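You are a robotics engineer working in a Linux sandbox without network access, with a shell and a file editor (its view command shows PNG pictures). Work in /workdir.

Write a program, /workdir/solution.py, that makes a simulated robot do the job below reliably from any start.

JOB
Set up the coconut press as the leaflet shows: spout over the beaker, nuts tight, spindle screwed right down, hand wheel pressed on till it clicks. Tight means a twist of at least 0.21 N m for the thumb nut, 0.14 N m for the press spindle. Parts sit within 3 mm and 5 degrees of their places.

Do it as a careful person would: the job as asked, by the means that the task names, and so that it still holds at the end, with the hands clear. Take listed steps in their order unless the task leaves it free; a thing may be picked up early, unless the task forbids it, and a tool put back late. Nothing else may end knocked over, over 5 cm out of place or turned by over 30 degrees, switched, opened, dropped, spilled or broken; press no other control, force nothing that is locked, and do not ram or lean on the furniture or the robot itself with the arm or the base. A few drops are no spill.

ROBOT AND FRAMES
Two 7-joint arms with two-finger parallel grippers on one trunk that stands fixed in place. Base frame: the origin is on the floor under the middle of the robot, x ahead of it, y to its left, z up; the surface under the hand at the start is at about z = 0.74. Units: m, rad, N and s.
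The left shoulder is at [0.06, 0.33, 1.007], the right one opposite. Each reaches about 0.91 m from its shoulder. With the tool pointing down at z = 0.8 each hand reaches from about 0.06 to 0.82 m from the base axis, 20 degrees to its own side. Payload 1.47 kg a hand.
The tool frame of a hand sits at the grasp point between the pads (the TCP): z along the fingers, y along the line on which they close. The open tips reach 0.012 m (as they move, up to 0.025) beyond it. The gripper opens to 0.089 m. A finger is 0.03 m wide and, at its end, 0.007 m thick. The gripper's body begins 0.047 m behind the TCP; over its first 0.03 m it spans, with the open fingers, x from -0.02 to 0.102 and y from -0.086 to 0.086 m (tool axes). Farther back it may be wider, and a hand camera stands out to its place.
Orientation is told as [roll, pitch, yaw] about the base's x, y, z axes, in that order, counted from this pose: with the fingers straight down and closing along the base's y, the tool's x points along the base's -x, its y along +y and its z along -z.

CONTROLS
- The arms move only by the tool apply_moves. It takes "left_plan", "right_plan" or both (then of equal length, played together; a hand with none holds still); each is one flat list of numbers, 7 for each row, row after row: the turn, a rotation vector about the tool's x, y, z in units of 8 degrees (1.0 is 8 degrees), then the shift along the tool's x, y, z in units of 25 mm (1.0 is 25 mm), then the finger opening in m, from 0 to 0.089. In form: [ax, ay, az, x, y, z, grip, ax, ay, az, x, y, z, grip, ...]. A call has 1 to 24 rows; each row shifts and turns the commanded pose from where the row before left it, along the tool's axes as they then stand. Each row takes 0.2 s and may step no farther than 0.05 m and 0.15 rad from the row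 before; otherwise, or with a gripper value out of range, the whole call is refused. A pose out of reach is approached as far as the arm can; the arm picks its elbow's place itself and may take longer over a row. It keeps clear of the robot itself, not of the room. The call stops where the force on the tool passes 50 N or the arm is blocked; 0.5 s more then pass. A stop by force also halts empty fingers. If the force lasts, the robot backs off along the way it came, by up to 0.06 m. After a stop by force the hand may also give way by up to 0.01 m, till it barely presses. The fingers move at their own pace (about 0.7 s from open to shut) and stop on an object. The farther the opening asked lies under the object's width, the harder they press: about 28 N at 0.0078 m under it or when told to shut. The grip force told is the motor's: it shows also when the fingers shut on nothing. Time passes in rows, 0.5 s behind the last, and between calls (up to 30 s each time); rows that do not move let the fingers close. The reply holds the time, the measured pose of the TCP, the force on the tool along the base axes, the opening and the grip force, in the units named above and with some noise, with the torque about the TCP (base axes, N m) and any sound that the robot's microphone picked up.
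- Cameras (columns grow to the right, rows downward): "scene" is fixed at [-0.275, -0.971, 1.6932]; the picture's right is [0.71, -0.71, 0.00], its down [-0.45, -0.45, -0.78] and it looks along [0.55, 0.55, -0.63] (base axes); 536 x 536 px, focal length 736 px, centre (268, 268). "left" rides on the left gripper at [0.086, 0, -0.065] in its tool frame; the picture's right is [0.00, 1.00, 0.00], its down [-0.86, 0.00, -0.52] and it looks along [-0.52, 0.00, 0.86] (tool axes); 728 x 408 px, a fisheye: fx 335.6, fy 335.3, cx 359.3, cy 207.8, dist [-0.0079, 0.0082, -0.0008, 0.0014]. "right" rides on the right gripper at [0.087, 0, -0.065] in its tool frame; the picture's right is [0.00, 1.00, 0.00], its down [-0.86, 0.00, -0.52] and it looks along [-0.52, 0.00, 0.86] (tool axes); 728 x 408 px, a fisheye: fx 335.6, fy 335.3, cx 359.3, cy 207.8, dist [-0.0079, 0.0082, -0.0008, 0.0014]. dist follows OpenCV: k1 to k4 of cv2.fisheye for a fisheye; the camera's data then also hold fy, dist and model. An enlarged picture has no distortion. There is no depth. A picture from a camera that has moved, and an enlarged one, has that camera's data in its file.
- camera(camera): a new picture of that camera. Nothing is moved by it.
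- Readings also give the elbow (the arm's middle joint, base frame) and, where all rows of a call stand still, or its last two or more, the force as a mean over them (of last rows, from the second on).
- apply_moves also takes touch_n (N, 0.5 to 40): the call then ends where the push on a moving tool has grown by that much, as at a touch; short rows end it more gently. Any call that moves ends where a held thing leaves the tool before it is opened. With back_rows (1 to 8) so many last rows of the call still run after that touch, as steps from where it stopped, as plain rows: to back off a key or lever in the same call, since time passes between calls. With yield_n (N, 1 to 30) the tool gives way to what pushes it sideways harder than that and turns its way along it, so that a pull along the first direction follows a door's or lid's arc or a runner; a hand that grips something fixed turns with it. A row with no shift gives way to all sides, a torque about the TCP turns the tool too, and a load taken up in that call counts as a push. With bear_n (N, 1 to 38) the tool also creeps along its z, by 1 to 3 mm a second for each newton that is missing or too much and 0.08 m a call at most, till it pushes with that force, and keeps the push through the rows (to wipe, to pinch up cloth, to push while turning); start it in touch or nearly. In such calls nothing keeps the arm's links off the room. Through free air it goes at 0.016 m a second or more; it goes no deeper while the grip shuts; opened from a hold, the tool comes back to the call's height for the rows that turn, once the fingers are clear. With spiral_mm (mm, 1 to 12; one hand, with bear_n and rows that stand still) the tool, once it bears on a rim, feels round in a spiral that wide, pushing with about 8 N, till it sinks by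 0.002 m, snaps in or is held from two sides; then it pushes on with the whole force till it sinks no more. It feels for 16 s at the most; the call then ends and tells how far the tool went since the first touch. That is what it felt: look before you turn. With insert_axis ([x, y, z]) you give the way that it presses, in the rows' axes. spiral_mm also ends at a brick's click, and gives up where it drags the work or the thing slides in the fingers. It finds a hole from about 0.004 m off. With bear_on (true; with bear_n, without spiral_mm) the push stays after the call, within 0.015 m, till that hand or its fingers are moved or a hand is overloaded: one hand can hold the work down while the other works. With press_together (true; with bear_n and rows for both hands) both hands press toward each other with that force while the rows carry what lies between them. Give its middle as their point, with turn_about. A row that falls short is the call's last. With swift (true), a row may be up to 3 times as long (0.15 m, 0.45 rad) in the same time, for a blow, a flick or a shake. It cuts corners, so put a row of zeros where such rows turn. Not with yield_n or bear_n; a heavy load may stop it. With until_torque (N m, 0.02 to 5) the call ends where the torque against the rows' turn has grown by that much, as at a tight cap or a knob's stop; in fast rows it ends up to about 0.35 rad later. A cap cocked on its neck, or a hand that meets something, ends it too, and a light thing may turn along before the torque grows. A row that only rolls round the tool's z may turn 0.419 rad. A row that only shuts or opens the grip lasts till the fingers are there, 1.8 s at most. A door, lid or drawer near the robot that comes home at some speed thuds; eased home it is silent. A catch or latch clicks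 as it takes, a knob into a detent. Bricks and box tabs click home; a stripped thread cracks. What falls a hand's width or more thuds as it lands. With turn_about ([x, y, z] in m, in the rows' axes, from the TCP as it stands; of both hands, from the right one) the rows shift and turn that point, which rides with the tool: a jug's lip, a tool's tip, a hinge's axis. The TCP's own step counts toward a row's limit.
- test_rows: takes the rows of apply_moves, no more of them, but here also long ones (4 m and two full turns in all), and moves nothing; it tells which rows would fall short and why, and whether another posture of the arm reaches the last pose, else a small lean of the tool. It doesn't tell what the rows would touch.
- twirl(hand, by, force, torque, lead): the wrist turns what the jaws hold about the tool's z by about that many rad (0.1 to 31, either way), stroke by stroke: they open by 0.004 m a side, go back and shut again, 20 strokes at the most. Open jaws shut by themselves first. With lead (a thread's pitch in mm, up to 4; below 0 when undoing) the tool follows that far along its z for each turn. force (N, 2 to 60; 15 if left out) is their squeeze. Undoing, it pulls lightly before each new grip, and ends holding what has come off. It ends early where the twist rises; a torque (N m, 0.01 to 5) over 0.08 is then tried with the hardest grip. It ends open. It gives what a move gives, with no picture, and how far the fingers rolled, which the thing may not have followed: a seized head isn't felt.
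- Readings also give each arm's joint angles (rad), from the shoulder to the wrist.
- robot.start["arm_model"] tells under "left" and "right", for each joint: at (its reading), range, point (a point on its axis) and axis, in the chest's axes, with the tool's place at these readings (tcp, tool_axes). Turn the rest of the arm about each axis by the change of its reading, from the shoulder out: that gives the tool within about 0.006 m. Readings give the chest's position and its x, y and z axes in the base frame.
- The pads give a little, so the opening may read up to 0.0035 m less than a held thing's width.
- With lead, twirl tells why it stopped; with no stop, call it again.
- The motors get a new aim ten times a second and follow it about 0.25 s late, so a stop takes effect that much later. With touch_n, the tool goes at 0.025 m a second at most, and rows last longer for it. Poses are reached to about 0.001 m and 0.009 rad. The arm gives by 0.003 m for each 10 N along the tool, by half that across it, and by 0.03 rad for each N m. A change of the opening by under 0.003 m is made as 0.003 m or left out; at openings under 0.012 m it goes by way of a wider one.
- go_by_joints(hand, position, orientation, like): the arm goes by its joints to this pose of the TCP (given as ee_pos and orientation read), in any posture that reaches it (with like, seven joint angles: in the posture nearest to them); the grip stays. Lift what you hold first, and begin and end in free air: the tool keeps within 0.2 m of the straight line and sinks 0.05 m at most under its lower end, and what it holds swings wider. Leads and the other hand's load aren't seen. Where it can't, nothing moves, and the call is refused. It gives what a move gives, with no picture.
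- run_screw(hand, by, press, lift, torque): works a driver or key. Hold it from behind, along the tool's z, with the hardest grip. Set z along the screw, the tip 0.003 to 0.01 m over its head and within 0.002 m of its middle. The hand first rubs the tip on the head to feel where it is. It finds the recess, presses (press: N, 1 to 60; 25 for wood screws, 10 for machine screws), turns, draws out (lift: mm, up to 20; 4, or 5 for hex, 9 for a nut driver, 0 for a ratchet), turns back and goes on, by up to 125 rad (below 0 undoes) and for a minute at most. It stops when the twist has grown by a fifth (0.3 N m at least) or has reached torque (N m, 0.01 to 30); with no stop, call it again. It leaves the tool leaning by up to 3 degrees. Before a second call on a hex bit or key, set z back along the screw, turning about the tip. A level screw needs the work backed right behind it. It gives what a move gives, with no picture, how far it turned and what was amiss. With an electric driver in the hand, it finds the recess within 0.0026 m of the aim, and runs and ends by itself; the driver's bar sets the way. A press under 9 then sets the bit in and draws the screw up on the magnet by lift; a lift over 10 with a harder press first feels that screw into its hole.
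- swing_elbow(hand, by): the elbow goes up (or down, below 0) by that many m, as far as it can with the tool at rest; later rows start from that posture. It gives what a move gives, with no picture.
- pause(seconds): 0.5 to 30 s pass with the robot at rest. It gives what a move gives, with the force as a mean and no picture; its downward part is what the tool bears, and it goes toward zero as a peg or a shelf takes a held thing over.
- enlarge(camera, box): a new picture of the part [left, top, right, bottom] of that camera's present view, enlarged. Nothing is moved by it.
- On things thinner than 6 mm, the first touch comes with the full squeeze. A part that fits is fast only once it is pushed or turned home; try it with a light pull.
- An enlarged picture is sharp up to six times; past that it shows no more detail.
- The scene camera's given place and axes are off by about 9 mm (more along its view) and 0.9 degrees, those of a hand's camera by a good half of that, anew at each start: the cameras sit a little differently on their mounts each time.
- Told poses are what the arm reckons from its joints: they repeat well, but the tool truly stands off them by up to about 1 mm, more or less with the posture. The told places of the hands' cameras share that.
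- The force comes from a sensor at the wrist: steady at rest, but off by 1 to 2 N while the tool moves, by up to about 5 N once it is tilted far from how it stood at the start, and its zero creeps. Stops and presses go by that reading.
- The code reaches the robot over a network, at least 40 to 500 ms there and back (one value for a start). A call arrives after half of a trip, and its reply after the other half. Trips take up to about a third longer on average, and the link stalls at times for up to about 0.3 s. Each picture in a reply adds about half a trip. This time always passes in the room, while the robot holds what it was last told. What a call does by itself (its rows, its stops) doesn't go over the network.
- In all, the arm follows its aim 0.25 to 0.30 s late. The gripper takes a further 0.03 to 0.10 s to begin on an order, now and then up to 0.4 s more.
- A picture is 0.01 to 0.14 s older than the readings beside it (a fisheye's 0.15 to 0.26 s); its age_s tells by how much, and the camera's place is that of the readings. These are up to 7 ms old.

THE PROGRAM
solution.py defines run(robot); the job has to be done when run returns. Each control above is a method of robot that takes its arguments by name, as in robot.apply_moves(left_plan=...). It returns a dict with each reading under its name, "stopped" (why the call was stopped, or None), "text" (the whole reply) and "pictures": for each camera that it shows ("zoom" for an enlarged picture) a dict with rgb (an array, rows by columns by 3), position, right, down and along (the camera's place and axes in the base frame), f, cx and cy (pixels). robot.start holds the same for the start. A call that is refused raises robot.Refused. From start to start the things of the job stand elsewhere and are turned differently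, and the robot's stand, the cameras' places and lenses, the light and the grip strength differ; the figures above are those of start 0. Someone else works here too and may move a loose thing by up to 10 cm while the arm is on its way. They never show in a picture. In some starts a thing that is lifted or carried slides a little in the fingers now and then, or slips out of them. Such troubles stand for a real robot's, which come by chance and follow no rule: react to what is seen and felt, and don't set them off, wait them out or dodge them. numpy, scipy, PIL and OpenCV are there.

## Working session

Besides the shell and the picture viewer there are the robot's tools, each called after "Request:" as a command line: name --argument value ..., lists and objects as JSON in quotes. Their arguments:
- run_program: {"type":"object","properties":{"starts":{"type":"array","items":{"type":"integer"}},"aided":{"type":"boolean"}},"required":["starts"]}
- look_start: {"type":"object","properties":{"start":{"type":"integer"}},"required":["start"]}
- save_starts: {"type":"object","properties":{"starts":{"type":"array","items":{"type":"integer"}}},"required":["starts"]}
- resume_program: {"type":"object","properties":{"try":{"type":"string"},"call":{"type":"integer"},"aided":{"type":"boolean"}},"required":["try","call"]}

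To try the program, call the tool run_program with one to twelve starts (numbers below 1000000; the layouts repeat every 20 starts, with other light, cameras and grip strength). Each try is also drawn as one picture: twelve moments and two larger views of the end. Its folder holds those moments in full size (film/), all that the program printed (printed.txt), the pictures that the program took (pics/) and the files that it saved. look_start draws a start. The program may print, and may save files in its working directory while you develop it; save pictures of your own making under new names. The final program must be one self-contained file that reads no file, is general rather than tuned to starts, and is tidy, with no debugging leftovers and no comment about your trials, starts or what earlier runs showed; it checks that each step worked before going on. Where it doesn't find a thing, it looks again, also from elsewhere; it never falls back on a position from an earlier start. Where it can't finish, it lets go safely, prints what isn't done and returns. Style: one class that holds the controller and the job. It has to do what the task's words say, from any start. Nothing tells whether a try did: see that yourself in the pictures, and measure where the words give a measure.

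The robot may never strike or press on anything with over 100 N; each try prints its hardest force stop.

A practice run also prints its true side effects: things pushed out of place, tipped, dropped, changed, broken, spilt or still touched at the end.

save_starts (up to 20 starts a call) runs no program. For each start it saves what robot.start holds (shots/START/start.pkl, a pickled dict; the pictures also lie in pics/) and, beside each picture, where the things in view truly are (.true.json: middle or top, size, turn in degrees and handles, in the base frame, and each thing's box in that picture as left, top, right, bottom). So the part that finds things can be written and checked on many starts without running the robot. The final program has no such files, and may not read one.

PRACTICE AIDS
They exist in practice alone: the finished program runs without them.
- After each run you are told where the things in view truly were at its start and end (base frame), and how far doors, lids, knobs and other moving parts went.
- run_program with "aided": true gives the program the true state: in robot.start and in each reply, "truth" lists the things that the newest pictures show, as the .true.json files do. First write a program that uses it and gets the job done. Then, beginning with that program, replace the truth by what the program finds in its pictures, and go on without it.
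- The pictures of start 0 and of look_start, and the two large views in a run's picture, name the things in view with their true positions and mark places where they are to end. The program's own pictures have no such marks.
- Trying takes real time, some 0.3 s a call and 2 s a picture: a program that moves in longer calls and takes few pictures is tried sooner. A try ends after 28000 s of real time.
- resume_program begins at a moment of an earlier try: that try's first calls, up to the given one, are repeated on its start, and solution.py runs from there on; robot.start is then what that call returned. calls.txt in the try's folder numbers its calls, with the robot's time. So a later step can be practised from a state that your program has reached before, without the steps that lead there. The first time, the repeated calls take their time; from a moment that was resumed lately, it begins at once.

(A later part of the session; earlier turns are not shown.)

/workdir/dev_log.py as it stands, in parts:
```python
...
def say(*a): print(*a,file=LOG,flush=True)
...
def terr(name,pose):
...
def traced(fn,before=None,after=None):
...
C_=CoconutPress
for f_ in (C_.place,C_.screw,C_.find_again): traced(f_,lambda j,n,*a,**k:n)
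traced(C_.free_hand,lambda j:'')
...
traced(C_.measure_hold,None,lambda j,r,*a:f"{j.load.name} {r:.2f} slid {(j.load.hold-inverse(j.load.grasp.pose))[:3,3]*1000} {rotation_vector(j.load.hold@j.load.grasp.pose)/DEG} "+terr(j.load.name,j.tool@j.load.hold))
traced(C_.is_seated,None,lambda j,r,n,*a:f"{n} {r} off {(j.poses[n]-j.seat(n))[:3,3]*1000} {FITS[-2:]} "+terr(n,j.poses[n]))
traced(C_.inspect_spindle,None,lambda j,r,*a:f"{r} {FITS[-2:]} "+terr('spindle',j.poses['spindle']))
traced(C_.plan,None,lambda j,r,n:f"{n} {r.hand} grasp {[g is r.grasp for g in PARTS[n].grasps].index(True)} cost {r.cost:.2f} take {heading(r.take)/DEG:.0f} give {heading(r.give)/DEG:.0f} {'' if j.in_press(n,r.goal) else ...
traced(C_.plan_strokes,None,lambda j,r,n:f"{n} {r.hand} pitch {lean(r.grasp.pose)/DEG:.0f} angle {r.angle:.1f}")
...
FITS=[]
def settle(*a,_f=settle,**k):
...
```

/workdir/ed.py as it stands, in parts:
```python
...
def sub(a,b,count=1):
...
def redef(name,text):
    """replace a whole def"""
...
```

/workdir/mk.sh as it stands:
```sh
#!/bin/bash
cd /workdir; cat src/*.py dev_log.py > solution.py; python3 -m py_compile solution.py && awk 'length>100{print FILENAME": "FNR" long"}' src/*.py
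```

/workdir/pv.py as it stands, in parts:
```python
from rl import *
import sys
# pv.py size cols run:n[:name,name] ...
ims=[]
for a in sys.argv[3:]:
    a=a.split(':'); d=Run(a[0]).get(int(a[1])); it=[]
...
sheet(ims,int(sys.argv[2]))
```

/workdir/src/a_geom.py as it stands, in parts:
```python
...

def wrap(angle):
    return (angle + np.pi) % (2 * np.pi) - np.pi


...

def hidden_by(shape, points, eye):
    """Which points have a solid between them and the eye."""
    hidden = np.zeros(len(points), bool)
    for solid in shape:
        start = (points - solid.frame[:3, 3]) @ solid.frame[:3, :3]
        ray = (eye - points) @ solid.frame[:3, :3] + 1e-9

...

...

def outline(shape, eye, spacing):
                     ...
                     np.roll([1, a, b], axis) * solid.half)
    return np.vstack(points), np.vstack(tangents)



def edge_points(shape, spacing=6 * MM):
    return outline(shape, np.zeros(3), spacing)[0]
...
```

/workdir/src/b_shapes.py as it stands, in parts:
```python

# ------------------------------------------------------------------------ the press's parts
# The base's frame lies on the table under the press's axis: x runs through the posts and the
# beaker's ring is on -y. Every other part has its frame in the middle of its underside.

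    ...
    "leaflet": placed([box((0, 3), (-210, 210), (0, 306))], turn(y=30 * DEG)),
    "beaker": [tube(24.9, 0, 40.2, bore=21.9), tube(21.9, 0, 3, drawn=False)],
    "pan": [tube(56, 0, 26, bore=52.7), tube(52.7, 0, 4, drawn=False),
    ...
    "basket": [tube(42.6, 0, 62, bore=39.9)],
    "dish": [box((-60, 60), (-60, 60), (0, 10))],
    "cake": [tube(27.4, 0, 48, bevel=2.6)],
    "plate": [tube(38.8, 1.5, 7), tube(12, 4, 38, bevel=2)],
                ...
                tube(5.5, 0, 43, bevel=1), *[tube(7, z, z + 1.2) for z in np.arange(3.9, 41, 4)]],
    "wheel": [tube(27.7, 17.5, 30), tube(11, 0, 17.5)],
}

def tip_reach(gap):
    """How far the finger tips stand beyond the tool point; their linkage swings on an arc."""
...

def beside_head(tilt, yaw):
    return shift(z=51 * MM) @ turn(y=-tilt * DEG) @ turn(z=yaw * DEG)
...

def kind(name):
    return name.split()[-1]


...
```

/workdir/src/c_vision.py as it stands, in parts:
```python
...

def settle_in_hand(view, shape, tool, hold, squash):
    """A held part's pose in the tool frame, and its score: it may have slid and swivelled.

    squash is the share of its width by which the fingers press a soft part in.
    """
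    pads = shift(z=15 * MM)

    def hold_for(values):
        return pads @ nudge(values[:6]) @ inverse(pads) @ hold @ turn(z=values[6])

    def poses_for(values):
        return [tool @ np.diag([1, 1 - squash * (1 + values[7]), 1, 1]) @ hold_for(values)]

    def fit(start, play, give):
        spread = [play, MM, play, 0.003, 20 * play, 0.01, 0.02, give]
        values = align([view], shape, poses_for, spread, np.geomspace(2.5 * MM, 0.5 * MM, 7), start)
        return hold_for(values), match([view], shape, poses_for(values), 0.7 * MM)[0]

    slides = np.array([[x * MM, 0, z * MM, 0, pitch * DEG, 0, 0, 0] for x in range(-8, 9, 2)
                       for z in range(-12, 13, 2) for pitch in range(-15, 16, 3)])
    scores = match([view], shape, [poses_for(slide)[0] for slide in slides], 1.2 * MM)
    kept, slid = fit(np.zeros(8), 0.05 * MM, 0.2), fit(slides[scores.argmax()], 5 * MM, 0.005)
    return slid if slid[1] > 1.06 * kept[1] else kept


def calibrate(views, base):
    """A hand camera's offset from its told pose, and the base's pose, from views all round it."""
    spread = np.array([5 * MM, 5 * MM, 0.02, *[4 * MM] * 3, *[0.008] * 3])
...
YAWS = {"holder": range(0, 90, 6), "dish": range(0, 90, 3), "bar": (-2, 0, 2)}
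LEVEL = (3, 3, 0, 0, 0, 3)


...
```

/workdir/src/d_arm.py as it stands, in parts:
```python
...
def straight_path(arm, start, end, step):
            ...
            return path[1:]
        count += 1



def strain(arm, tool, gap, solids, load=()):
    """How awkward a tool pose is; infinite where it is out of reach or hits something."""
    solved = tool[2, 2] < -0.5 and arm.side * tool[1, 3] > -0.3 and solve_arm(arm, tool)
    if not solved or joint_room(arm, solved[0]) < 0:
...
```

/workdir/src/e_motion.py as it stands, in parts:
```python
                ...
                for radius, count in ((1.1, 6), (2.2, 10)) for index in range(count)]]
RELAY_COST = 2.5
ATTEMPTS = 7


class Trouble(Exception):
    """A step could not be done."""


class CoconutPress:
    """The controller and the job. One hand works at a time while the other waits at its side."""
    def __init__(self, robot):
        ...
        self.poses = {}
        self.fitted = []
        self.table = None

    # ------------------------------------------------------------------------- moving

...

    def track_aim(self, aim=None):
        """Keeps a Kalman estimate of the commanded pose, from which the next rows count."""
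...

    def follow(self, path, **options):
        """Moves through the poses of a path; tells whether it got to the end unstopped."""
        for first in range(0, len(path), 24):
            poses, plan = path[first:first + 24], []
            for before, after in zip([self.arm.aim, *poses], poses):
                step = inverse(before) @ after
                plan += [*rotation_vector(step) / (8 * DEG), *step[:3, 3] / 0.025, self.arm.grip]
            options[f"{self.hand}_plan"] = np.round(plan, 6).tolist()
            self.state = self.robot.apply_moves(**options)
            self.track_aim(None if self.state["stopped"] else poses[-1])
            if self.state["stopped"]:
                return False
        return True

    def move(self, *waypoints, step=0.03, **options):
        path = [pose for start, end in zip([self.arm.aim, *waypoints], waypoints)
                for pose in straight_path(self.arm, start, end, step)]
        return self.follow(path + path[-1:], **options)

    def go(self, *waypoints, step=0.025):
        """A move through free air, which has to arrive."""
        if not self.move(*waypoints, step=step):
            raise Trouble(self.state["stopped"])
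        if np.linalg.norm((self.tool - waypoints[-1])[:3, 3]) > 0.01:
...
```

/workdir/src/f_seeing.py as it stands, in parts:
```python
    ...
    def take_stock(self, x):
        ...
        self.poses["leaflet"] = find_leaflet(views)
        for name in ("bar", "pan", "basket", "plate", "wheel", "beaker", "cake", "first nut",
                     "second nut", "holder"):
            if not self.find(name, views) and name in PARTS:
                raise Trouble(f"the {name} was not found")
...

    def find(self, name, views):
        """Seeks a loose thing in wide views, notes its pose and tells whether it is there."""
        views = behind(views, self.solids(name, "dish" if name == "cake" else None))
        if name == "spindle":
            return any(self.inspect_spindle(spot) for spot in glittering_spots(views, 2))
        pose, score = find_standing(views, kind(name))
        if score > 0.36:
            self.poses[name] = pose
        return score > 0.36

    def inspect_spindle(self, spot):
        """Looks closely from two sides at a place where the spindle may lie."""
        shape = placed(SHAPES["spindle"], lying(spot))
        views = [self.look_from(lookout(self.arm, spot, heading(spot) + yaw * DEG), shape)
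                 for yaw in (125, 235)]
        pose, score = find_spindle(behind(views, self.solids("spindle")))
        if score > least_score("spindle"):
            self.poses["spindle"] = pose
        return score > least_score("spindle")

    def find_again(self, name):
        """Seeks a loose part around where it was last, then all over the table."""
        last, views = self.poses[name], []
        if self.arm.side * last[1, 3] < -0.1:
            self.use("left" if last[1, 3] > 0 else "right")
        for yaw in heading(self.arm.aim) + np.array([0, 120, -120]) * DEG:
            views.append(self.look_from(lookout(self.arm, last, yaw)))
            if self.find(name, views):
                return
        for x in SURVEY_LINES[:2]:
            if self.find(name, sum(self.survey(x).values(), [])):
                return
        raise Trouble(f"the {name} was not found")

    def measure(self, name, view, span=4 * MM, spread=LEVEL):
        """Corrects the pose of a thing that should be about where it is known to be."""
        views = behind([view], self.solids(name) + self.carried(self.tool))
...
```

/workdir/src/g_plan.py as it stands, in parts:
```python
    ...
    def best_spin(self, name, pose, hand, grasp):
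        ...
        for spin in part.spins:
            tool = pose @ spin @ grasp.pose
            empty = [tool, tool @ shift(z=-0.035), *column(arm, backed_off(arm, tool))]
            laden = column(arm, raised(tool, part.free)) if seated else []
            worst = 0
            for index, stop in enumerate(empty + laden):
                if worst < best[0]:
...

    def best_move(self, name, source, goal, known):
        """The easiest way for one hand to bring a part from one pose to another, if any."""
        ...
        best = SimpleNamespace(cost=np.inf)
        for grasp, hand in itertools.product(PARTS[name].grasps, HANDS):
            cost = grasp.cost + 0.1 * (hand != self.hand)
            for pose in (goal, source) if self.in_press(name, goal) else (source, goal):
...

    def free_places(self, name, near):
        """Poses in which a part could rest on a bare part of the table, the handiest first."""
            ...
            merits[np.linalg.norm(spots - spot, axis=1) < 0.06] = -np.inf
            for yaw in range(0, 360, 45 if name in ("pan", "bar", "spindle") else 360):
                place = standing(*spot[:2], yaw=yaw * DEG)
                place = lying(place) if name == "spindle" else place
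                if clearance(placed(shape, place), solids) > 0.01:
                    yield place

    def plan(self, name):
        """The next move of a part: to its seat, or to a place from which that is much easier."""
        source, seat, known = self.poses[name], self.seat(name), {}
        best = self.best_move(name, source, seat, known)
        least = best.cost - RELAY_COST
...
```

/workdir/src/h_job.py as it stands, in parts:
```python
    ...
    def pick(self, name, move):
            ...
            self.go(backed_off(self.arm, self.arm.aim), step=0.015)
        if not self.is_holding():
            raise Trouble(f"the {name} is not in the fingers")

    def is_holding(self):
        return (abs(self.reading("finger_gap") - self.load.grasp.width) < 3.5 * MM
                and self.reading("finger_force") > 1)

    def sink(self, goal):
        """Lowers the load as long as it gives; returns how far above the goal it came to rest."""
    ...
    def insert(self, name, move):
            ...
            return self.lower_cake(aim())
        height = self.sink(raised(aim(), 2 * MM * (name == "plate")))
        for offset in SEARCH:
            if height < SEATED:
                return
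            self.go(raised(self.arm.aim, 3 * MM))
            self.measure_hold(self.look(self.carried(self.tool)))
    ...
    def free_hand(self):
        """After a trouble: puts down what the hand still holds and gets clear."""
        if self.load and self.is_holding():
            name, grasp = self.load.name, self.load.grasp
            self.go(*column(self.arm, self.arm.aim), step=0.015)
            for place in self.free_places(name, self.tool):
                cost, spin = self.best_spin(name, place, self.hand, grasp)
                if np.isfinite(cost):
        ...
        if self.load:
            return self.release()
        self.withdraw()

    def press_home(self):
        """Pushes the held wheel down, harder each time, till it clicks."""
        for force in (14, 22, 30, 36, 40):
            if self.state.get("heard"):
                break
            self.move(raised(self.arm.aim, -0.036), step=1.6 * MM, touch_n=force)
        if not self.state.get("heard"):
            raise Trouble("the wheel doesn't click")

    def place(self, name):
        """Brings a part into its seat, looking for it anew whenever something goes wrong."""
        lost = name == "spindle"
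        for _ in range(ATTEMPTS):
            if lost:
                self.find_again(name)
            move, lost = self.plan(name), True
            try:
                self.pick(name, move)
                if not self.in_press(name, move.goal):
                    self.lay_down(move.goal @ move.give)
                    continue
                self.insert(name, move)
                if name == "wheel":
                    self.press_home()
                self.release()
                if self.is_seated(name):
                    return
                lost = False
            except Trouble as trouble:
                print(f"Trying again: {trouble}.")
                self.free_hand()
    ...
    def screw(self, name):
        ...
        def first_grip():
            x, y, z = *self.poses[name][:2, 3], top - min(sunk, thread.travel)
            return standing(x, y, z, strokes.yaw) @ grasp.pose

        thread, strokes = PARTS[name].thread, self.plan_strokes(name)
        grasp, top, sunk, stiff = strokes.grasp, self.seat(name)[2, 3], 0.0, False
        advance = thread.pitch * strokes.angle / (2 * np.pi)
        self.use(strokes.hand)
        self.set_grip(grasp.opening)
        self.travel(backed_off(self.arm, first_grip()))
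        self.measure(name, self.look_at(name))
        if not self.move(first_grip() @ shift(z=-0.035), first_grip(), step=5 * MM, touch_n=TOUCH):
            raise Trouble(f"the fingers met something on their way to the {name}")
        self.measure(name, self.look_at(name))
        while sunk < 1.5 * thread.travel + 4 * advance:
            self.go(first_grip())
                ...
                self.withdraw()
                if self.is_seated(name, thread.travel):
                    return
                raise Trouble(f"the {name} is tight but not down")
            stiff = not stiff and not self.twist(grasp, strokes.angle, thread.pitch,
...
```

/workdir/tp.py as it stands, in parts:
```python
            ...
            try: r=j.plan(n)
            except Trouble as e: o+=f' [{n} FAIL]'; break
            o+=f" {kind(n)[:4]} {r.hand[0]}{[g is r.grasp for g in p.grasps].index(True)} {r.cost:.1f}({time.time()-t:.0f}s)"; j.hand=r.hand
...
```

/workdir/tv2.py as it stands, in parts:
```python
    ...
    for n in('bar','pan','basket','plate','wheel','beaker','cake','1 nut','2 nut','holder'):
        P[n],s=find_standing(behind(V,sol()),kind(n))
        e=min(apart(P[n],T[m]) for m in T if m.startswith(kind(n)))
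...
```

```bash
cd /workdir && cp -r src src_ctx4 && cat > t.py <<'EOF'
from ed import *
redef('settle_in_hand','''
def settle_in_hand(view, shape, tool, hold, squash):
    """A held part's pose in the tool frame, and its score: it may have sunk, or even swivelled.

    squash is the share of its width by which the fingers press a soft part in.
    """
    pads = shift(z=15 * MM)

    def hold_for(values):
        return pads @ nudge(values[:6]) @ inverse(pads) @ hold @ turn(z=values[6])

    def poses_for(values):
        return [tool @ np.diag([1, 1 - squash * (1 + values[7]), 1, 1]) @ hold_for(values)]

    def fit(sideways, pitches, play, give):
        slides = np.array([[x * MM, 0, z * MM, 0, pitch * DEG, 0, 0, 0] for x in sideways
                           for z in range(-12, 13, 2) for pitch in pitches])
        scores = match([view], shape, [poses_for(slide)[0] for slide in slides], 1.2 * MM)
        spread = [play, MM, 3 * MM, 0.003, 20 * play, 0.01, 0.02, give]
        values = align([view], shape, poses_for, spread, np.geomspace(2.5 * MM, 0.5 * MM, 7),
                       slides[scores.argmax()])
        return hold_for(values), match([view], shape, poses_for(values), 0.7 * MM)[0]

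    sunk = fit([0], [0], 0.05 * MM, 0.2)
    swivelled = fit(range(-8, 9, 2), range(-15, 16, 3), 5 * MM, 0.005)
    return swivelled if swivelled[1] > 1.3 * sunk[1] else sunk
''')
sub('"wheel": [tube(27.7, 17.5, 30), tube(11, 0, 17.5)]','"wheel": [tube(27.7, 16.8, 29.2), tube(11, 0, 16.8)]')
sub('''    hidden = np.zeros(len(points), bool)
    for solid in shape:
''','''    hidden = np.zeros(len(points), bool)
    for solid in in_the_way(shape, points, eye):
''')
sub('''def hidden_by(''','''def in_the_way(shape, points, eye):
    """The solids that come near the lines from some points to the eye."""
    if not shape or not len(points):
        return []
    middle = points.mean(0)
    sight = (eye - middle) / np.linalg.norm(eye - middle)
    aside = np.linalg.norm(np.cross([solid.frame[:3, 3] for solid in shape] - eye, sight), axis=1)
    sizes = np.linalg.norm([solid.half for solid in shape], axis=1)
    return itertools.compress(shape, aside - sizes < np.linalg.norm(points - middle, axis=1).max())


def hidden_by(''')
sub('''np.vstack(tangents)



def''','''np.vstack(tangents)


def''')
sub('''count += 1



def''','''count += 1


def''')
redef('follow','''
    def follow(self, path, **options):
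        """Moves through the poses of a path; tells whether it got to the end unstopped."""
        alarms = 0
        while path:
            poses, plan = path[:24], []
            for before, after in zip([self.arm.aim, *poses], poses):
                step = inverse(before) @ after
                plan += [*rotation_vector(step) / (8 * DEG), *step[:3, 3] / 0.025, self.arm.grip]
            options[f"{self.hand}_plan"] = np.round(plan, 6).tolist()
            self.state = self.robot.apply_moves(**options)
            self.heard += self.state.get("heard") or ""
            stopped = self.state["stopped"]
            self.track_aim(None if stopped else poses[-1])
            if not stopped:
                path = path[24:]
            elif "left the tool" in stopped and self.is_holding() and alarms < 4:
                alarms += 1
                path = path[np.argmin([np.linalg.norm(pose - self.tool) for pose in poses]):]
            else:
                return False
        return True
''')
redef('is_holding',None)
sub('''    def track_aim(''','''    def is_holding(self):
        return (self.load and abs(self.reading("finger_gap") - self.load.grasp.width) < 3.5 * MM
                and self.reading("finger_force") > 0.8)

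    def track_aim(''')
sub('''        self.table = None
''','''        self.table = None
        self.heard = ""
''')
EOF
python3 t.py && python3 th.py wheel '028_start[0359]' '028_start1[16]' | sed 's/028_start//; s/  */ /g; s/\[ /[/g'; grep -h "measure wheel" runs/028*/log.txt | cut -c1-70; cat dev_x2.py | head -40; grep -n "" runs/028_start17/calls.txt | sed -n 170,180p | cut -c1-150
```

```text
0 532 wheel 0.28 [1.2 -0.2 -0.7] 0.1 | 0.47 [1.2 0.2 -1.7] 0.1 | 0.46 [0.3 0.2 -1.2] 1.5 0
0 535 wheel 0.25 [1.6 -0.1 -0.8] 1.0 | 0.37 [1.7 -0.1 -2.1] 1.0 | 0.40 [2.6 -0.1 -0.5] 8.6 1
11 542 wheel 0.49 [0.3 -0.9 -0.1] 0.2 | 0.51 [0.5 -1. -0.4] 0.2 | 0.45 [3.2 -0.8 -0.1] 8.8 0
11 545 wheel 0.46 [0.6 -1. 0.1] 0.7 | 0.46 [0.6 -1. -0. ] 0.7 | 0.41 [2.2 -1.2 -0.3] 3.7 1
16 698 wheel 0.58 [-0.4 -0.2 -0.3] 0.1 | 0.59 [-0.4 -0.2 -0.5] 0.1 | 0.56 [-0.7 -0.2 -0.2] 0.1 0
16 701 wheel 0.56 [-0.5 0.3 -0.8] 0.1 | 0.56 [-0.5 0.3 -0.8] 0.1 | 0.55 [-0.9 0.3 -0.5] 0.1 0
3 508 wheel 0.33 [1.3 0.1 0.3] 0.1 | 0.46 [1.4 0. -0.4] 0.1 | 0.52 [-0.2 -0.1 0.8] 1.1 0
3 511 wheel 0.24 [1.3 -0.8 -0.4] 1.1 | 0.44 [1.3 -1. -1.2] 1.1 | 0.41 [2.9 -1. 0.1] 8.3 1
5 551 wheel 0.30 [1.2 1. 0.7] 0.2 | 0.49 [1.2 1. -0.1] 0.2 | 0.45 [-0.3 1.3 2.2] 11.3 0
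5 554 wheel 0.28 [1.4 0.6 1. ] 0.2 | 0.43 [1.4 0.5 0.2] 0.2 | 0.40 [0. 0.9 2.6] 11.5 0
9 528 wheel 0.36 [1.7 1.4 -0.4] 0.2 | 0.32 [1.6 1. -1.1] 0.2 | 0.49 [0.8 1.2 -1. ] 1.6 0
9 531 wheel 0.29 [1.6 1.3 0.1] 1.8 | 0.34 [1.6 1.1 -0.7] 1.8 | 0.48 [0.8 1. -0.9] 0.4 2
#522 < measure wheel 0.68 err [ 0.3 -0.4  0. ] lean 0.0/0 true [0.457,
#525 < measure wheel 0.58 err [ 0.6 -0.5  0. ] lean 0.0/0 true [0.457,
#531 < measure wheel 0.69 err [0.2 0.2 0. ] lean 0.0/0 true [0.53, -0.
#534 < measure wheel 0.52 err [0.4 0.3 0. ] lean 0.0/0 true [0.53, -0.
#687 < measure wheel 0.65 err [ 0.3 -0.1  0. ] lean 0.0/0 true [0.505,
#690 < measure wheel 0.67 err [ 0.2 -0.1  0. ] lean 0.0/0 true [0.505,
#497 < measure wheel 0.62 err [-0.   0.8  0. ] lean 0.0/0 true [0.368,
#500 < measure wheel 0.56 err [0.7 0.9 0. ] lean 0.0/0 true [0.368, -0
#540 < measure wheel 0.68 err [ 0.6 -1.2  0. ] lean 0.0/0 true [0.555,
#543 < measure wheel 0.64 err [ 0.2 -1.6  0. ] lean 0.0/0 true [0.555,
#518 < measure wheel 0.66 err [ 0.7 -0.6  0. ] lean 0.0/0 true [0.474,
#521 < measure wheel 0.56 err [ 1.6 -1.1  0. ] lean 0.0/0 true [0.474,
def run(robot):
    robot,j,pic=resumed(robot); h='left'; arm=j.arms[h]
    B=standing(.497,.034,yaw=-84*DEG)@shift(y=.0313)
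    def tr(name='cake'):
        r=robot.enlarge(camera=h,box=[160,0,568,408])['truth']
        t=[t for t in r if name in t['name']][0]; return np.array(t['centre']),t['tilt']
    P0=arm.aim; arm.grip=.07
    def grab(depth):
        c,_=tr(); P=pointing_down(c[0],c[1],.792-depth+.0225,-45*DEG); arm.grip=.07
        j.move(h,P,step=.005); j.set_grip(h,.048); return P
    for g in (52,53,53.7):
        P=grab(.008); j.set_grip(h,g*MM); j.move(h,raised(P,.012),step=.002); say('R stay',g,j.gap(h),tr()); j.move(h,P,step=.002,touch_n=2); j.set_grip(h,.07)
    for up,depth in ((.008,.008),(.008,.008),(.012,.008),(.012,.008),(.016,.012),(.016,.012),(.022,.016),(.022,.016)):
        P=grab(depth); j.move(h,raised(P,up),step=.005); a,t=tr(); j.set_grip(h,.0555); b,_=tr()
        say('R drop',up,depth,(a-j.tool(h)[:3,3])*1000,t,(b-j.tool(h)[:3,3])*1000,j.gap(h)); j.set_grip(h,.07)
    Q=shift(.0008,0)@B@pointing_down(0,0,.132+.022,45*DEG); arm.grip=.046
    j.move(h,at_height(arm.aim,1.03),at_height(Q,1.03),raised(Q,.02))
    for d in (4,8,11,14,17,20,23):
        j.move(h,raised(Q,-d*MM),step=.004,touch_n=3); j.set_grip(h,.064); say('R wedge',d,132-(j.tool(h)[2,3]-.74-tip_reach(j.gap(h)))*1000,j.gap(h),j.state['left_force']); j.set_grip(h,.046)
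    j.move(h,raised(Q,.02))
170:170 368.8 s apply_moves
171:171 372.8 s apply_moves
172:172 374.0 s apply_moves
173:173 375.3 s apply_moves
174:174 378.3 s apply_moves
175:175 379.6 s pause
176:176 379.8 s enlarge
177:177 383.6 s apply_moves
178:178 386.4 s apply_moves
179:179 387.6 s apply_moves
180:180 388.8 s pause
```

```bash
cd /workdir && python3 -c "
from ed import *
sub('[tube(27.7, 16.8, 29.2), tube(11, 0, 16.8)]','[tube(27.7, 17.5, 30), tube(11, 0, 17.5)]')" && python3 pv.py 480 3 028_start9:518 028_start9:521:wheel 028_start5:554
```

```text
(no output)
```

View /workdir/m.png

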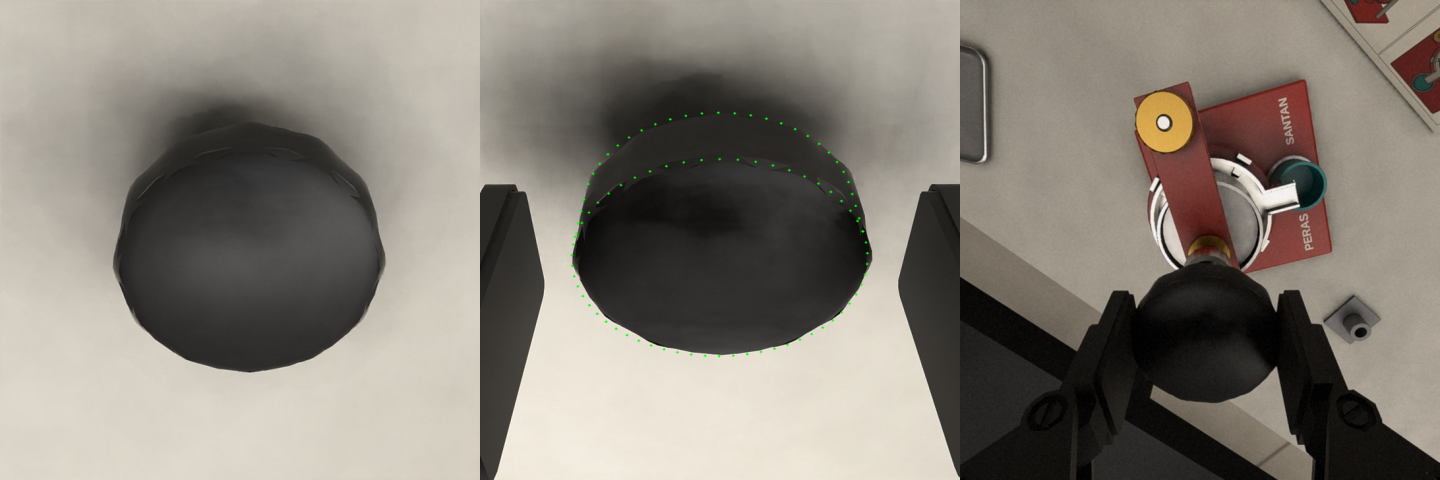

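```bash
cd /workdir && cat > t.py <<'EOF'
from ed import *
# ---- shapes
sub('''tube(21.9, 0, 3, drawn=False)],''','''tube(23.5, -0.4, 3, drawn=False)],''')
sub('''    "dish": [box((-60, 60), (-60, 60), (0, 10))],
''','''    "dish": [box((-60, 60), (-60, 60), (0, 4), drawn=False),
             *[box((56, 60), (-60, 60), (0, 10), yaw) for yaw in (0, 90, 180, 270)]],
''')
sub('''def wrap(angle):''','''def tilt_of(pose):
    """How far a part is tipped from upright, in degrees."""
    return np.arccos(np.clip(pose[2, 2], -1, 1)) / DEG


def wrap(angle):''')
sub('''def tip_reach(gap):''','''RESTING_TILTS = {"beaker": (0, 90, 180), "pan": (0,), "basket": (0, 90), "cake": (0, 90),
                 "plate": (0, 131), "bar": (0, 90), "nut": (0, 90, 180), "wheel": (0, 46, 90, 180)}


def tip_reach(gap):''')
sub('''}


RESTING''','''}
RESTING''')
sub('''def beside_head(''','''def from_any_side(middle, *fingering):
    """Ways to hold a round part across its width, however it has fallen."""
    return grasps(*fingering, pitches=(0,), frames=[
        shift(z=middle * MM) @ turn(y=angle * DEG) @ shift(x=aside * MM)
        for angle in range(0, 360, 30) for aside in (0, 9, -9)])


def beside_head(''')
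sub('''

def kind(name):''','''FALLEN_GRASPS = {
    "beaker": from_any_side(20, -10, 49.6, 72, 45, 62),
    "cake": from_any_side(24, -10, 48, 75, 46.5),
    "plate": from_any_side(4, -6, 77.3, 89, 0),
    "bar": grasps(3, 20.8, 40, 0, 30, pitches=(0,),
                  frames=[shift(z=10.5 * MM) @ turn(x=roll * DEG) for roll in (90, -90)]),
    "nut": from_any_side(10, -1, 29.6, 50, 0, 40),
    "wheel": from_any_side(23, -1, 55.1, 75, 0),
}
ON_CAKE = grasps(48, 20, 20, 20)[0]


def kind(name):''')
sub('''

# ------------------------------------------------------------------------ the press's parts''','''


def floor_under(solids, x, y):
    """The height of the highest surface at a place."""
    heights = TABLE_Z + np.arange(0, 0.2, MM)
    inside = distance_to(solids, np.c_[np.tile([x, y], (len(heights), 1)), heights]) < 0.5 * MM
    return heights[inside].max(initial=TABLE_Z)


def is_resting(shape, solids):
    """Whether a shape touches the table or some solids, and reaches into neither."""
    return -2 * MM < min(lowest(shape) - TABLE_Z, clearance(shape, solids)) < 3 * MM


# ------------------------------------------------------------------------ the press's parts''')
# ---- vision
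redef('find_standing','''
def paint_share(view, what, pose):
    """How well the colour at a pose suits a kind of thing, from 0.4 to 1."""
    if what not in PAINT:
        return 1
    area = silhouette(view, placed(SHAPES[what], pose))
    return min(1, 0.4 + 2 * cv2.mean(colour_mask(view, PAINT[what]), area)[0])


def refine(views, what, guess, spread=LEVEL):
    """A thing's pose near a guess, and its score by edges and colour."""
    pose, score = settle(views, SHAPES[what], guess, spread)
    if what == "pan":
        pose, score = settle(views, SHAPES[what], best_turn(views, SHAPES[what], pose), spread, MM)
    return pose, score * paint_share(views[0], what, pose)


def find_standing(views, what):
    """The pose and score of the likeliest thing of a kind that stands on the table."""
    shape, found = SHAPES[what], [(None, 0)]
    guesses = (red_slabs(views, shape[1], 2) if what == "bar" else
               ring_centres(views, shape, 4 * MM * (what == "cake"), 6))
    for guess in guesses:
        near = showing(views, guess)
        if near and distance_to(near[0].blockers, apply(guess, [[0, 0, 8 * MM]])) > 7 * MM:
            turned = [guess @ turn(z=yaw * DEG) for yaw in YAWS.get(what, [0])]
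            found.append(refine(near, what, best_nearby(near, shape, turned, 4 * MM, 2 * MM)))
    return max(found, key=lambda fit: fit[1])


def ways_to_rest(what, place, tilt, step):
    """The poses of a part that is tipped by an angle and rests on a place, turned step by step."""
    if what == "spindle":
        return [lying(place @ turn(z=yaw * DEG)) for yaw in range(0, 360, step)]
    tipped = turn(x=tilt * DEG) @ shift(z=-SHAPES[what][0].frame[2, 3])
    tipped = raised(tipped, -lowest(placed(SHAPES[what], tipped)))
    alike = tilt % 180 == 0 and what not in ("bar", "pan")
    return [place @ turn(z=yaw * DEG) @ tipped for yaw in range(0, 360, 360 if alike else step)]


def likely_spots(views, what, last, radius):
    """Where a part may have come to rest, whichever way up, within a radius of its last pose."""
    if what == "spindle":
        return glittering_spots(views, 2)
    shape, solids, found = SHAPES[what], views[0].blockers, []
    for x, y in GRID[:, ::12, ::12].reshape(2, -1).T:
        place = standing(x, y)
        near = showing(views, place)[:2] if apart(place, last) < radius else []
        for tilt in RESTING_TILTS[what] if near else []:
            guesses = ways_to_rest(what, at_height(place, floor_under(solids, x, y)), tilt,
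                                   YAW_STEPS.get(what, 18))
            pose = best_nearby(near, shape, guesses, 18 * MM, 4.5 * MM)
            found.append((pose, match(near, shape, [pose], 2.5 * MM)[0], near))
    found = [refine(near, what, pose) for pose, _, near in sorted(found, key=lambda f: -f[1])[:20]]
    spots = []
    for pose, score in sorted(found, key=lambda fit: -fit[1]):
        spot = standing(*(pose @ shape[0].frame)[:2, 3])
        if score > 0.2 and all(apart(spot, other) > 0.015 for other in spots):
            spots.append(spot)
    return spots[:3]


def find_fallen(views, what, spot):
    """A part's pose and score in enlarged views of a spot; it may lean on something there."""
    def explained(fit):
        shown = sum(len(visible_outline(view, shape, fit[0], MM)[0]) for view in views)
        return (fit[1] - 0.3) * shown

    shape, solids, found = SHAPES[what], views[0].blockers, []
    around = complex(*spot[:2, 3]) + np.r_[0, 0.02 * np.exp(1j * np.arange(6))]
    floors = {floor_under(solids, point.real, point.imag) for point in around}
    for floor, tilt in itertools.product(floors, RESTING_TILTS[what]):
        for askew in (0, -15, 15, -30, 30):
            if 0 <= tilt + askew <= 180:
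                guesses = ways_to_rest(what, at_height(spot, floor), tilt + askew,
                                       4 if what == "bar" else 15)
                guess = best_nearby(views, shape, guesses, 12 * MM, 2 * MM)
                pose, score = refine(views, what, settle(views, shape, guess, FREE, 6 * MM)[0], FREE)
                found += [(pose, 0.87 * score)] + [refine(views, what, guess)] * (askew == 0)
    found = [fit for fit in found if is_resting(placed(shape, fit[0]), solids)]
    return max(found, key=explained, default=(None, 0))
''')
sub('''LEVEL = (3, 3, 0, 0, 0, 3)
''','''YAW_STEPS = {"bar": 5, "pan": 90}
LEVEL, FREE = (3, 3, 0, 0, 0, 3), (3, 3, 3, 5, 5, 5)
STANDING = ("bar", "pan", "basket", "plate", "wheel", "beaker", "cake", "first nut", "second nut",
            "holder")
''')
sub('tool[2, 2] < -0.5 and','tool[2, 2] < -0.42 and')
# ---- seeing
sub('''        for name in ("bar", "pan", "basket", "plate", "wheel", "beaker", "cake", "first nut",
                     "second nut", "holder"):
''','''        for name in STANDING:
''')
redef('find','''
    def find(self, name, views):
        """Seeks an upright thing in wide views, notes its pose and tells whether it is there."""
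        pose, score = find_standing(behind(views, self.solids(name)), kind(name))
        if score > 0.33:
            self.poses[name] = pose
        return score > 0.33

    def look_around(self, current):
        """Looks over the table again, in case the press or a part that waits has been moved."""
        views, known = sum(self.survey(SURVEY_LINES[0]).values(), []), self.poses["base"]
        base, score = find_base(views)
        if score > max(0.2, 1.5 * settle(showing(views, known), SHAPES["base"], known, LEVEL)[1]):
            for name in ("base", *self.fitted):
                self.poses[name] = base @ inverse(known) @ self.poses[name]
        for name in STANDING:
            if name not in (current, *self.fitted):
                self.find(name, views)
''')
redef('inspect_spindle','''
    def look_closely(self, spot, solids, yaws=(125, 235)):
        """Views of a spot from several sides, by a hand that gets there with ease."""
        if self.arm.side * spot[1, 3] < -0.1:
            self.use("left" if spot[1, 3] > 0 else "right")
        return [self.look_from(lookout(self.arm, spot, heading(spot) + yaw * DEG), solids)
                for yaw in yaws]

    def inspect(self, name, spot):
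        """Looks whether a part lies at a spot, and notes how."""
        solids, size = self.solids(name), np.abs(edge_points(shape_of(name))).max() / MM
        spot = standing(*spot[:2, 3], floor_under(solids, *spot[:2, 3]), heading(spot))
        if name == "spindle":
            views = self.look_closely(spot, placed(SHAPES["spindle"], lying(spot)))
            pose, score = find_spindle(behind(views, solids))
        else:
            views = self.look_closely(spot, placed([tube(size, 0, 50)], spot))
            pose, score = find_fallen(behind(views, solids), kind(name), spot)
        if score > 1.15 * least_score(name):
            self.poses[name] = pose
            self.unsure.discard(name)
        return name not in self.unsure
''')
redef('find_again','''
    def find_again(self, name):
        """Seeks a part where it was last, then around there, then all over the table."""
        def spots():
            yield last
            views = self.look_closely(last, None, (0, 120, 240))
            yield from likely_spots(behind(views, self.solids(name)), kind(name), last, 0.17)
            for x in SURVEY_LINES[:2]:
                views = sum(self.survey(x).values(), [])
                yield from likely_spots(behind(views, self.solids(name)), kind(name), last, np.inf)

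        last = standing(*apply(self.poses[name], edge_points(shape_of(name))).mean(0)[:2],
                        yaw=heading(self.poses[name]))
        if not any(self.inspect(name, spot) for spot in spots()):
            raise DeadEnd(f"the {name} is nowhere to be seen")
''')
redef('is_seated','''
    def sits_at(self, name, seats, views):
        """Whether views show a part level in one of some seats; notes its pose if they show it."""
        shape, views = shape_of(name), behind(views, self.solids(name))
        guess = best_nearby(views, shape, seats, (12 if name == "cake" else 4) * MM, MM)
        if name == "pan":
            guess = best_turn(views, shape, guess)
        pose, score = settle(views, shape, guess, LEVEL, 2 * MM)
        free, free_score = settle(views, shape, pose, FREE)
        askew = (name != "cake" and free_score > 1.15 * score
                 and (tilt_of(free) > 2.5 or abs((free - pose)[2, 3]) > SEATED))
        if (free_score if askew else score) < least_score(name):
            return False
        self.poses[name] = free if askew else pose
        self.unsure.discard(name)
        turned = name == "pan" and abs(heading(inverse(seats[0]) @ pose)) > 3 * DEG
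        return apart(pose, seats[0]) < SEATED and not turned and not askew

    def is_seated(self, name, sunk=0.0):
        """Looks whether a part sits in its place and, where it seems not to, from two more sides.

        A threaded part is expected to have sunk by so much, but may sit anywhere on its thread.
        """
        seat, thread = self.seat(name), PARTS[name].thread
        shape = placed(shape_of(name), raised(seat, -sunk))
        if apart(self.tool, seat) < 0.1 and self.sits_at(name, [raised(seat, -sunk)],
                                                         [self.look(shape)]):
            return True
        self.unsure.add(name)
        depths = np.linspace(0, thread.travel, 15) if thread else [0]
        return self.sits_at(name, [raised(seat, -depth) for depth in depths],
                            self.look_closely(seat, shape))
''')
sub('''class CoconutPress:''','''class DeadEnd(Exception):
    """The job can't go on."""


class CoconutPress:''')
sub('''    """A step could not be done."""''','''    """A step went wrong and is worth another try."""''')
sub('''        self.fitted = []
''','''        self.unsure = {"spindle"}
        self.fitted = []
        self.shunned = []
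''')
sub('ATTEMPTS = 7','ATTEMPTS, MOVES = 6, 5')
redef('is_holding','''
    def is_gripping(self):
        return self.reading("finger_force") > 0.8 and self.reading("finger_gap") > 1.5 * MM

    def is_holding(self):
        return (self.load and self.is_gripping()
                and abs(self.reading("finger_gap") - self.load.grasp.width) < 3.5 * MM)
''')
# ---- planning
sub('''            worst = 0
''','''            worst = sum(3 for other in self.shunned if np.linalg.norm(tool - other) < 0.5)
''')
sub('''            tool = pose @ spin @ grasp.pose
''','''            tool = pose @ spin @ grasp.pose
            if tilt_of(tool) < 180 - MOST_LEAN:
                continue
''')
sub('''solved = tool[2, 2] < -0.42 and arm.side''','''solved = arm.side''')
sub('''RELAY_COST = 2.5
''','''RELAY_COST = 2.5
MOST_LEAN = 65
''')
sub('''    def best_move(self, name, source, goal, known):''','''    def best_move(self, name, source, goal, known, more_grasps=()):''')
sub('''itertools.product(PARTS[name].grasps, HANDS):
            cost = grasp''','''itertools.product([*PARTS[name].grasps, *more_grasps], HANDS):
            cost = grasp''')
sub('''    def free_places(self, name, near):''','''    def free_places(self, name, near, tilt=0):''')
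sub('''            for yaw in range(0, 360, 45 if name in ("pan", "bar", "spindle") else 360):
                place = standing(*spot[:2], yaw=yaw * DEG)
                place = lying(place) if name == "spindle" else place
''','''            for place in ways_to_rest(kind(name), standing(*spot[:2]), tilt, 45):
''')
sub('''    def plan(self, name):
        """The next move of a part: to its seat, or to a place from which that is much easier."""
        source, seat, known = self.poses[name], self.seat(name), {}
''','''    def plan_righting(self, name):
        """A move that puts a fallen part down upright, or at least nearer to it."""
        source, known, ways = self.poses[name], {}, FALLEN_GRASPS.get(kind(name), [])
        for tilt in (0, 55 if name == "bar" else 45, 90):
            if tilt < tilt_of(source) - 20 or tilt in RESTING_TILTS[kind(name)]:
                places = itertools.islice(self.free_places(name, source, tilt), 16 if tilt else 8)
                moves = [self.best_move(name, source, place, known, ways) for place in places]
                if any(np.isfinite(move.cost) for move in moves):
                    return min(moves, key=lambda move: move.cost)
        raise Trouble(f"the {name} has fallen so that no hand can right it")

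    def plan(self, name):
        """The next move of a part: to its seat, or to a place from which that is much easier."""
        source, seat, known = self.poses[name], self.seat(name), {}
        if name != "spindle" and tilt_of(source) > 25:
            return self.plan_righting(name)
''')
# ---- job
redef('pick','''
    def reach_for(self, name, aim):
        """Brings the open fingers around a part, correcting the aim by sight on the way."""
        self.travel(backed_off(self.arm, aim()))
        self.measure(name, self.look_at(name), 10 * MM)
        self.move(aim() @ shift(z=-0.05), aim(), step=5 * MM, touch_n=TOUCH)
        if np.linalg.norm((self.tool - aim())[:3, 3]) > 2 * MM:
            self.shunned.append(aim())
            raise Trouble(f"the fingers didn't get around the {name}")
        if self.state["stopped"]:
            self.go(raised(self.arm.aim, MM))
        self.measure(name, self.look_at(name))

    def pick(self, name, move):
        def aim():
            return self.poses[name] @ move.take @ grasp.pose

        grasp, seated = move.grasp, self.in_press(name, self.poses[name])
        self.use(move.hand)
        self.set_grip(grasp.release if seated else grasp.opening)
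        self.reach_for(name, aim)
        offset = (inverse(self.tool) @ aim())[:3, 3] * [1, 0, 1]
        self.set_grip(grasp.squeeze)
        self.load = SimpleNamespace(name=name, grasp=grasp, source=self.poses.pop(name),
                                    hold=shift(*offset) @ inverse(grasp.pose))
        lift = raised(self.arm.aim, PARTS[name].free if seated else 5 * MM)
        if not self.is_holding() or not self.move(lift, step=5 * MM, touch_n=3 * TOUCH):
            self.release()
            raise Trouble(f"the {name} doesn't come up with the fingers")
        if not seated:
            self.go(backed_off(self.arm, self.arm.aim), step=0.015)
''')
sub('''        if self.load and self.is_holding():
            name, grasp = self.load.name, self.load.grasp
            self.go(*column(self.arm, self.arm.aim), step=0.015)
            for place in self.free_places(name, self.tool):
''','''        if self.load and self.is_gripping():
            name, grasp, source = self.load.name, self.load.grasp, self.load.source
            if not self.move(*column(self.arm, self.arm.aim), step=5 * MM, touch_n=3 * TOUCH):
                return self.release()
            back = [] if self.in_press(name, source) else [source]
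            for place in itertools.chain(back, self.free_places(name, self.tool)):
''')
sub('''            return self.release()
        self.withdraw()
''','''            return self.release()
        if self.is_gripping():
            self.set_grip(min(OPEN, self.reading("finger_gap") + 0.012))
        self.withdraw()
''')
redef('press_home','''
    def press_home(self):
        """Pushes the held wheel down, harder each time, till it clicks or withstands a pull."""
        for force in (14, 22, 30, 36, 40):
            if not self.heard:
                self.move(raised(self.arm.aim, -0.036), step=1.6 * MM, touch_n=force)
        if not self.heard and self.move(raised(self.tool, 8 * MM), step=0.4 * MM, touch_n=2.5):
            raise Trouble("the wheel doesn't click")

    def centre_cake(self):
        """Slides the cake to the middle of the basket with the finger tips lightly on its top."""
        cake = self.poses["cake"]
        strains = {hand: self.best_spin("cake", cake, hand, ON_CAKE) for hand in HANDS}
        self.use(min(HANDS, key=lambda hand: strains[hand][0] + (hand != self.hand)))
        if np.isinf(strains[self.hand][0]):
            raise Trouble("no hand gets at the cake")
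        top = cake @ strains[self.hand][1] @ ON_CAKE.pose
        self.set_grip(ON_CAKE.opening)
        self.travel(backed_off(self.arm, top))
        self.move(raised(top, 3 * MM), step=4 * MM, touch_n=TOUCH)
        unloaded = self.reading("force")[2]
        while self.reading("force")[2] < unloaded + 2.2 and self.tool[2, 3] > top[2, 3] - 8 * MM:
            self.go(raised(self.arm.aim, -0.4 * MM))
        self.go(shift(*(self.seat("cake") - cake)[:2, 3]) @ self.arm.aim, step=0.5 * MM)
        self.withdraw()
''')
redef('place','''
    def place(self, name):
        """Brings a part into its seat, by way of the table if it has to be taken anew."""
        for _ in range(MOVES):
            if apart(self.poses[name], self.seat(name)) < 0.025 and self.is_seated(name):
                return
            if name in self.unsure:
                self.find_again(name)
            self.unsure.add(name)
            if name == "cake" and self.in_press(name, self.poses[name]):
                self.centre_cake()
                continue
            move = self.plan(name)
            self.pick(name, move)
            if self.in_press(name, move.goal):
                self.insert(name, move)
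                self.release()
            else:
                self.lay_down(move.goal @ move.give)
        raise Trouble(f"the {name} doesn't stay in its place")
''')
sub('''        height = self.sink(raised(aim(), 2 * MM * (name == "plate")))
        for offset in SEARCH:
            if height < SEATED:
                return
''','''        self.heard = ""
        height = self.sink(raised(aim(), 2 * MM * (name == "plate")))
        for offset in SEARCH:
            if height < SEATED:
                return self.press_home() if name == "wheel" else None
''')
sub('''            x, y, z = *self.poses[name][:2, 3], top - min(sunk, thread.travel)
            return standing(x, y, z, strokes.yaw) @ grasp.pose
''','''            x, y, z = *self.poses[name][:2, 3], top - min(sunk, thread.travel)
            return standing(x, y, z, strokes.yaw) @ grasp.pose
''')
sub('''        grasp, top, sunk, stiff = strokes.grasp, self.seat(name)[2, 3], 0.0, False
        advance = thread.pitch * strokes.angle / (2 * np.pi)
''','''        grasp, top, stiff = strokes.grasp, self.seat(name)[2, 3], False
        sunk, advance = top - self.poses[name][2, 3], thread.pitch * strokes.angle / (2 * np.pi)
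''')
sub('''        self.travel(backed_off(self.arm, first_grip()))
        self.measure(name, self.look_at(name))
        if not self.move(first_grip() @ shift(z=-0.035), first_grip(), step=5 * MM, touch_n=TOUCH):
            raise Trouble(f"the fingers met something on their way to the {name}")
        self.measure(name, self.look_at(name))
''','''        self.reach_for(name, first_grip)
''')
sub('''                if self.is_seated(name, thread.travel):
                    return
''','''                if (self.is_seated(name, thread.travel)
                        and self.poses[name][2, 3] < top - thread.travel + SEATED):
                    return
''')
redef('set_up','''
    def fit(self, name):
        """Puts a part in its place and makes it fast, starting anew when something goes wrong."""
        self.shunned = []
        for attempt in range(ATTEMPTS):
            try:
                if attempt:
                    self.free_hand()
                    self.look_around(name)
                self.place(name)
                if PARTS[name].thread:
                    self.screw(name)
                return self.fitted.append(name)
            except (Trouble, self.robot.Refused) as trouble:
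                print(f"Trouble with the {name}: {trouble}.")
        raise DeadEnd(f"the {name} could not be fitted")

    def set_up(self):
        try:
            self.get_ready()
            for name in PARTS:
                self.fit(name)
            print("The press is set up.")
        except (Trouble, DeadEnd, self.robot.Refused) as reason:
            missing = ", ".join(name for name in PARTS if name not in self.fitted)
            print(f"Stopped: {reason}. Not done: {missing}.")
        try:
            self.free_hand()
            self.rest()
        except (Trouble, self.robot.Refused) as trouble:
            print(f"The {self.hand} hand could not be brought clear: {trouble}.")
''')
s=open('dev_log.py').read()
s=s.replace('''traced(C_.inspect_spindle,None,lambda j,r,*a:f"{r} {FITS[-2:]} "+terr('spindle',j.poses['spindle']))''','''traced(C_.inspect,None,lambda j,r,n,s:f"{r} at {s[:2,3]*1000} {FOUND[-1]} tilt {tilt_of(j.poses[n]):.0f} "+terr(n,j.poses[n]))
traced(C_.look_around,lambda j,n:n,lambda j,r,n:terr('base',j.poses['base']))
traced(C_.centre_cake,lambda j:'')
FOUND=[]
def find_fallen(*a,_f=find_fallen):
    r=_f(*a); FOUND.append(round(r[1],2)); return r
def find_spindle(*a,_f=find_spindle):
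    r=_f(*a); FOUND.append(round(r[1],2)); return r
def find_standing(v,w,_f=find_standing):
    r=_f(v,w)
    if r[1]<.45: say('weak',w,round(r[1],2))
    return r''')
s=s.replace('''grasp {[g is r.grasp for g in PARTS[n].grasps].index(True)}''','''grasp {[g is r.grasp for g in PARTS[n].grasps+FALLEN_GRASPS.get(kind(n),[])].index(True)}''').replace("str(r.goal[:3,3]*1000)}","str(r.goal[:3,3]*1000)+str(round(tilt_of(r.goal)))}")
s=s.replace("except Trouble as e:","except (Trouble,DeadEnd) as e:")
open('dev_log.py','w').write(s)
EOF
python3 t.py && ./mk.sh; cat tv2.py; cat tp.py; grep -h "heard" runs/028*/log.txt | grep -o "'heard': '[^']*'" | sort | uniq -c
```

```text
from tv import *
import sys
C=pickle.load(open('corr.pkl','rb'))
for k in K[int(sys.argv[1])::2]:
    d=load(k); T=true_poses(d['truth']); V=views_of(d,'survey',C[k]); Z=views_of(d,'spindle',C[k]); t=time.time()
    B,s=find_base(views_of(d,'survey')); o=f"{k} base {apart(B,T['base'])*1000:.0f}/{wrap(heading(B)-heading(T['base']))/DEG:.0f}"
    P={'base':T['base']}; P['leaflet']=find_leaflet(V); o+=f" leaf {apart(P['leaflet'],T['leaflet'])*1000:.0f}"
    sol=lambda:sum([placed(SHAPES[kind(n)],p) for n,p in P.items()],[])
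    for n in('bar','pan','basket','plate','wheel','beaker','cake','1 nut','2 nut','holder'):
        P[n],s=find_standing(behind(V,sol()),kind(n))
        e=min(apart(P[n],T[m]) for m in T if m.startswith(kind(n)))
        o+=f" {kind(n)[:4]} {s:.2f}:{e*1000:.0f}"+(f"/{wrap((heading(P[n])-heading(T[n]))*(4 if n=='holder' else 1))/DEG/(4 if n=='holder' else 1):.0f}" if n in('pan','holder') else '')
    g=at_height(P['cake'],TABLE_Z)
    P['dish']=best_nearby(showing(behind(V,sol()),g),SHAPES['dish'],[g@turn(z=y*DEG) for y in YAWS['dish']],6*MM,3*MM)
    o+=f" dish {wrap((heading(P['dish'])-heading(T['dish']))*4)/DEG/4:.0f}"
    c=T['spindle']@shift(z=.0365)
    o+=f" spot {apart(glittering_spots(behind(V,sol()),3)[0],c)*1000:.0f} t{time.time()-t:.0f}"
    for z in Z:
        p,s=find_spindle(behind([z],sol())); o+=f" {s:.2f}:{np.linalg.norm((p@shift(z=.0365)-c)[:3,3])*1000:.0f}/{lean(p)/DEG:.0f}"
    print(o,f"t{time.time()-t:.0f}",flush=True)
from tv import *
import sys,tr
s0=pickle.load(open('shots/1/start.pkl','rb'))
for k in map(int,sys.argv[1:]):
    d=load(k); T=true_poses(d['truth']); j=CoconutPress(SimpleNamespace(start=s0))
    T['first nut']=T.pop('nut1'); T['second nut']=T.pop('nut2')
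    Y={2:40,12:154,32:154,17:158,37:158,35:169,38:-27}
    if k in Y:
        c=T['spindle']@shift(z=.0365); T['spindle']=lying(standing(*c[:2,3],yaw=Y[k]*DEG),c[2,3]*1000-740,lean(c)/DEG)
    j.poses={n:p for n,p in T.items() if kind(n) in SHAPES}
    j.table=cv2.convexHull(np.float32([p[:2,3] for p in j.poses.values()]))
    o=f'{k}: '
    for n,p in PARTS.items():
        for it in range(3):
            t=time.time()
            try: r=j.plan(n)
            except Trouble as e: o+=f' [{n} FAIL]'; break
            o+=f" {kind(n)[:4]} {r.hand[0]}{[g is r.grasp for g in p.grasps].index(True)} {r.cost:.1f}({time.time()-t:.0f}s)"; j.hand=r.hand
            j.poses[n]=r.goal
            if j.in_press(n,r.goal): break
            o+='RELAY'
        j.poses[n]=j.seat(n)
        if p.thread:
            t=time.time(); r=j.plan_strokes(n); o+=f" [{r.hand[0]} {lean(r.grasp.pose)/DEG:.0f} {r.angle:.1f} {time.time()-t:.0f}s]"; j.hand=r.hand
            j.poses[n]=raised(j.seat(n),-p.thread.travel)
    print(o,flush=True)
      6 'heard': 'snap'
      1 'heard': 'thud'Traceback (most recent call last):
  File "/workdir/t.py", line 47, in <module>
    sub('''
    ~~~^^^^
    
    
    ...<14 lines>...
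    
    
    # ------------------------------------------------------------------------ the press's parts''')
    ^^^^^^^^^^^^^^^^^^^^^^^^^^^^^^^^^^^^^^^^^^^^^^^^^^^^^^^^^^^^^^^^^^^^^^^^^^^^^^^^^^^^^^^^^^^^^^^^
  File "/workdir/ed.py", line 5, in sub
    assert n==count,(n,a)
           ^^^^^^^^
AssertionError: (0, "\n\n# ------------------------------------------------------------------------ the press's parts")
```

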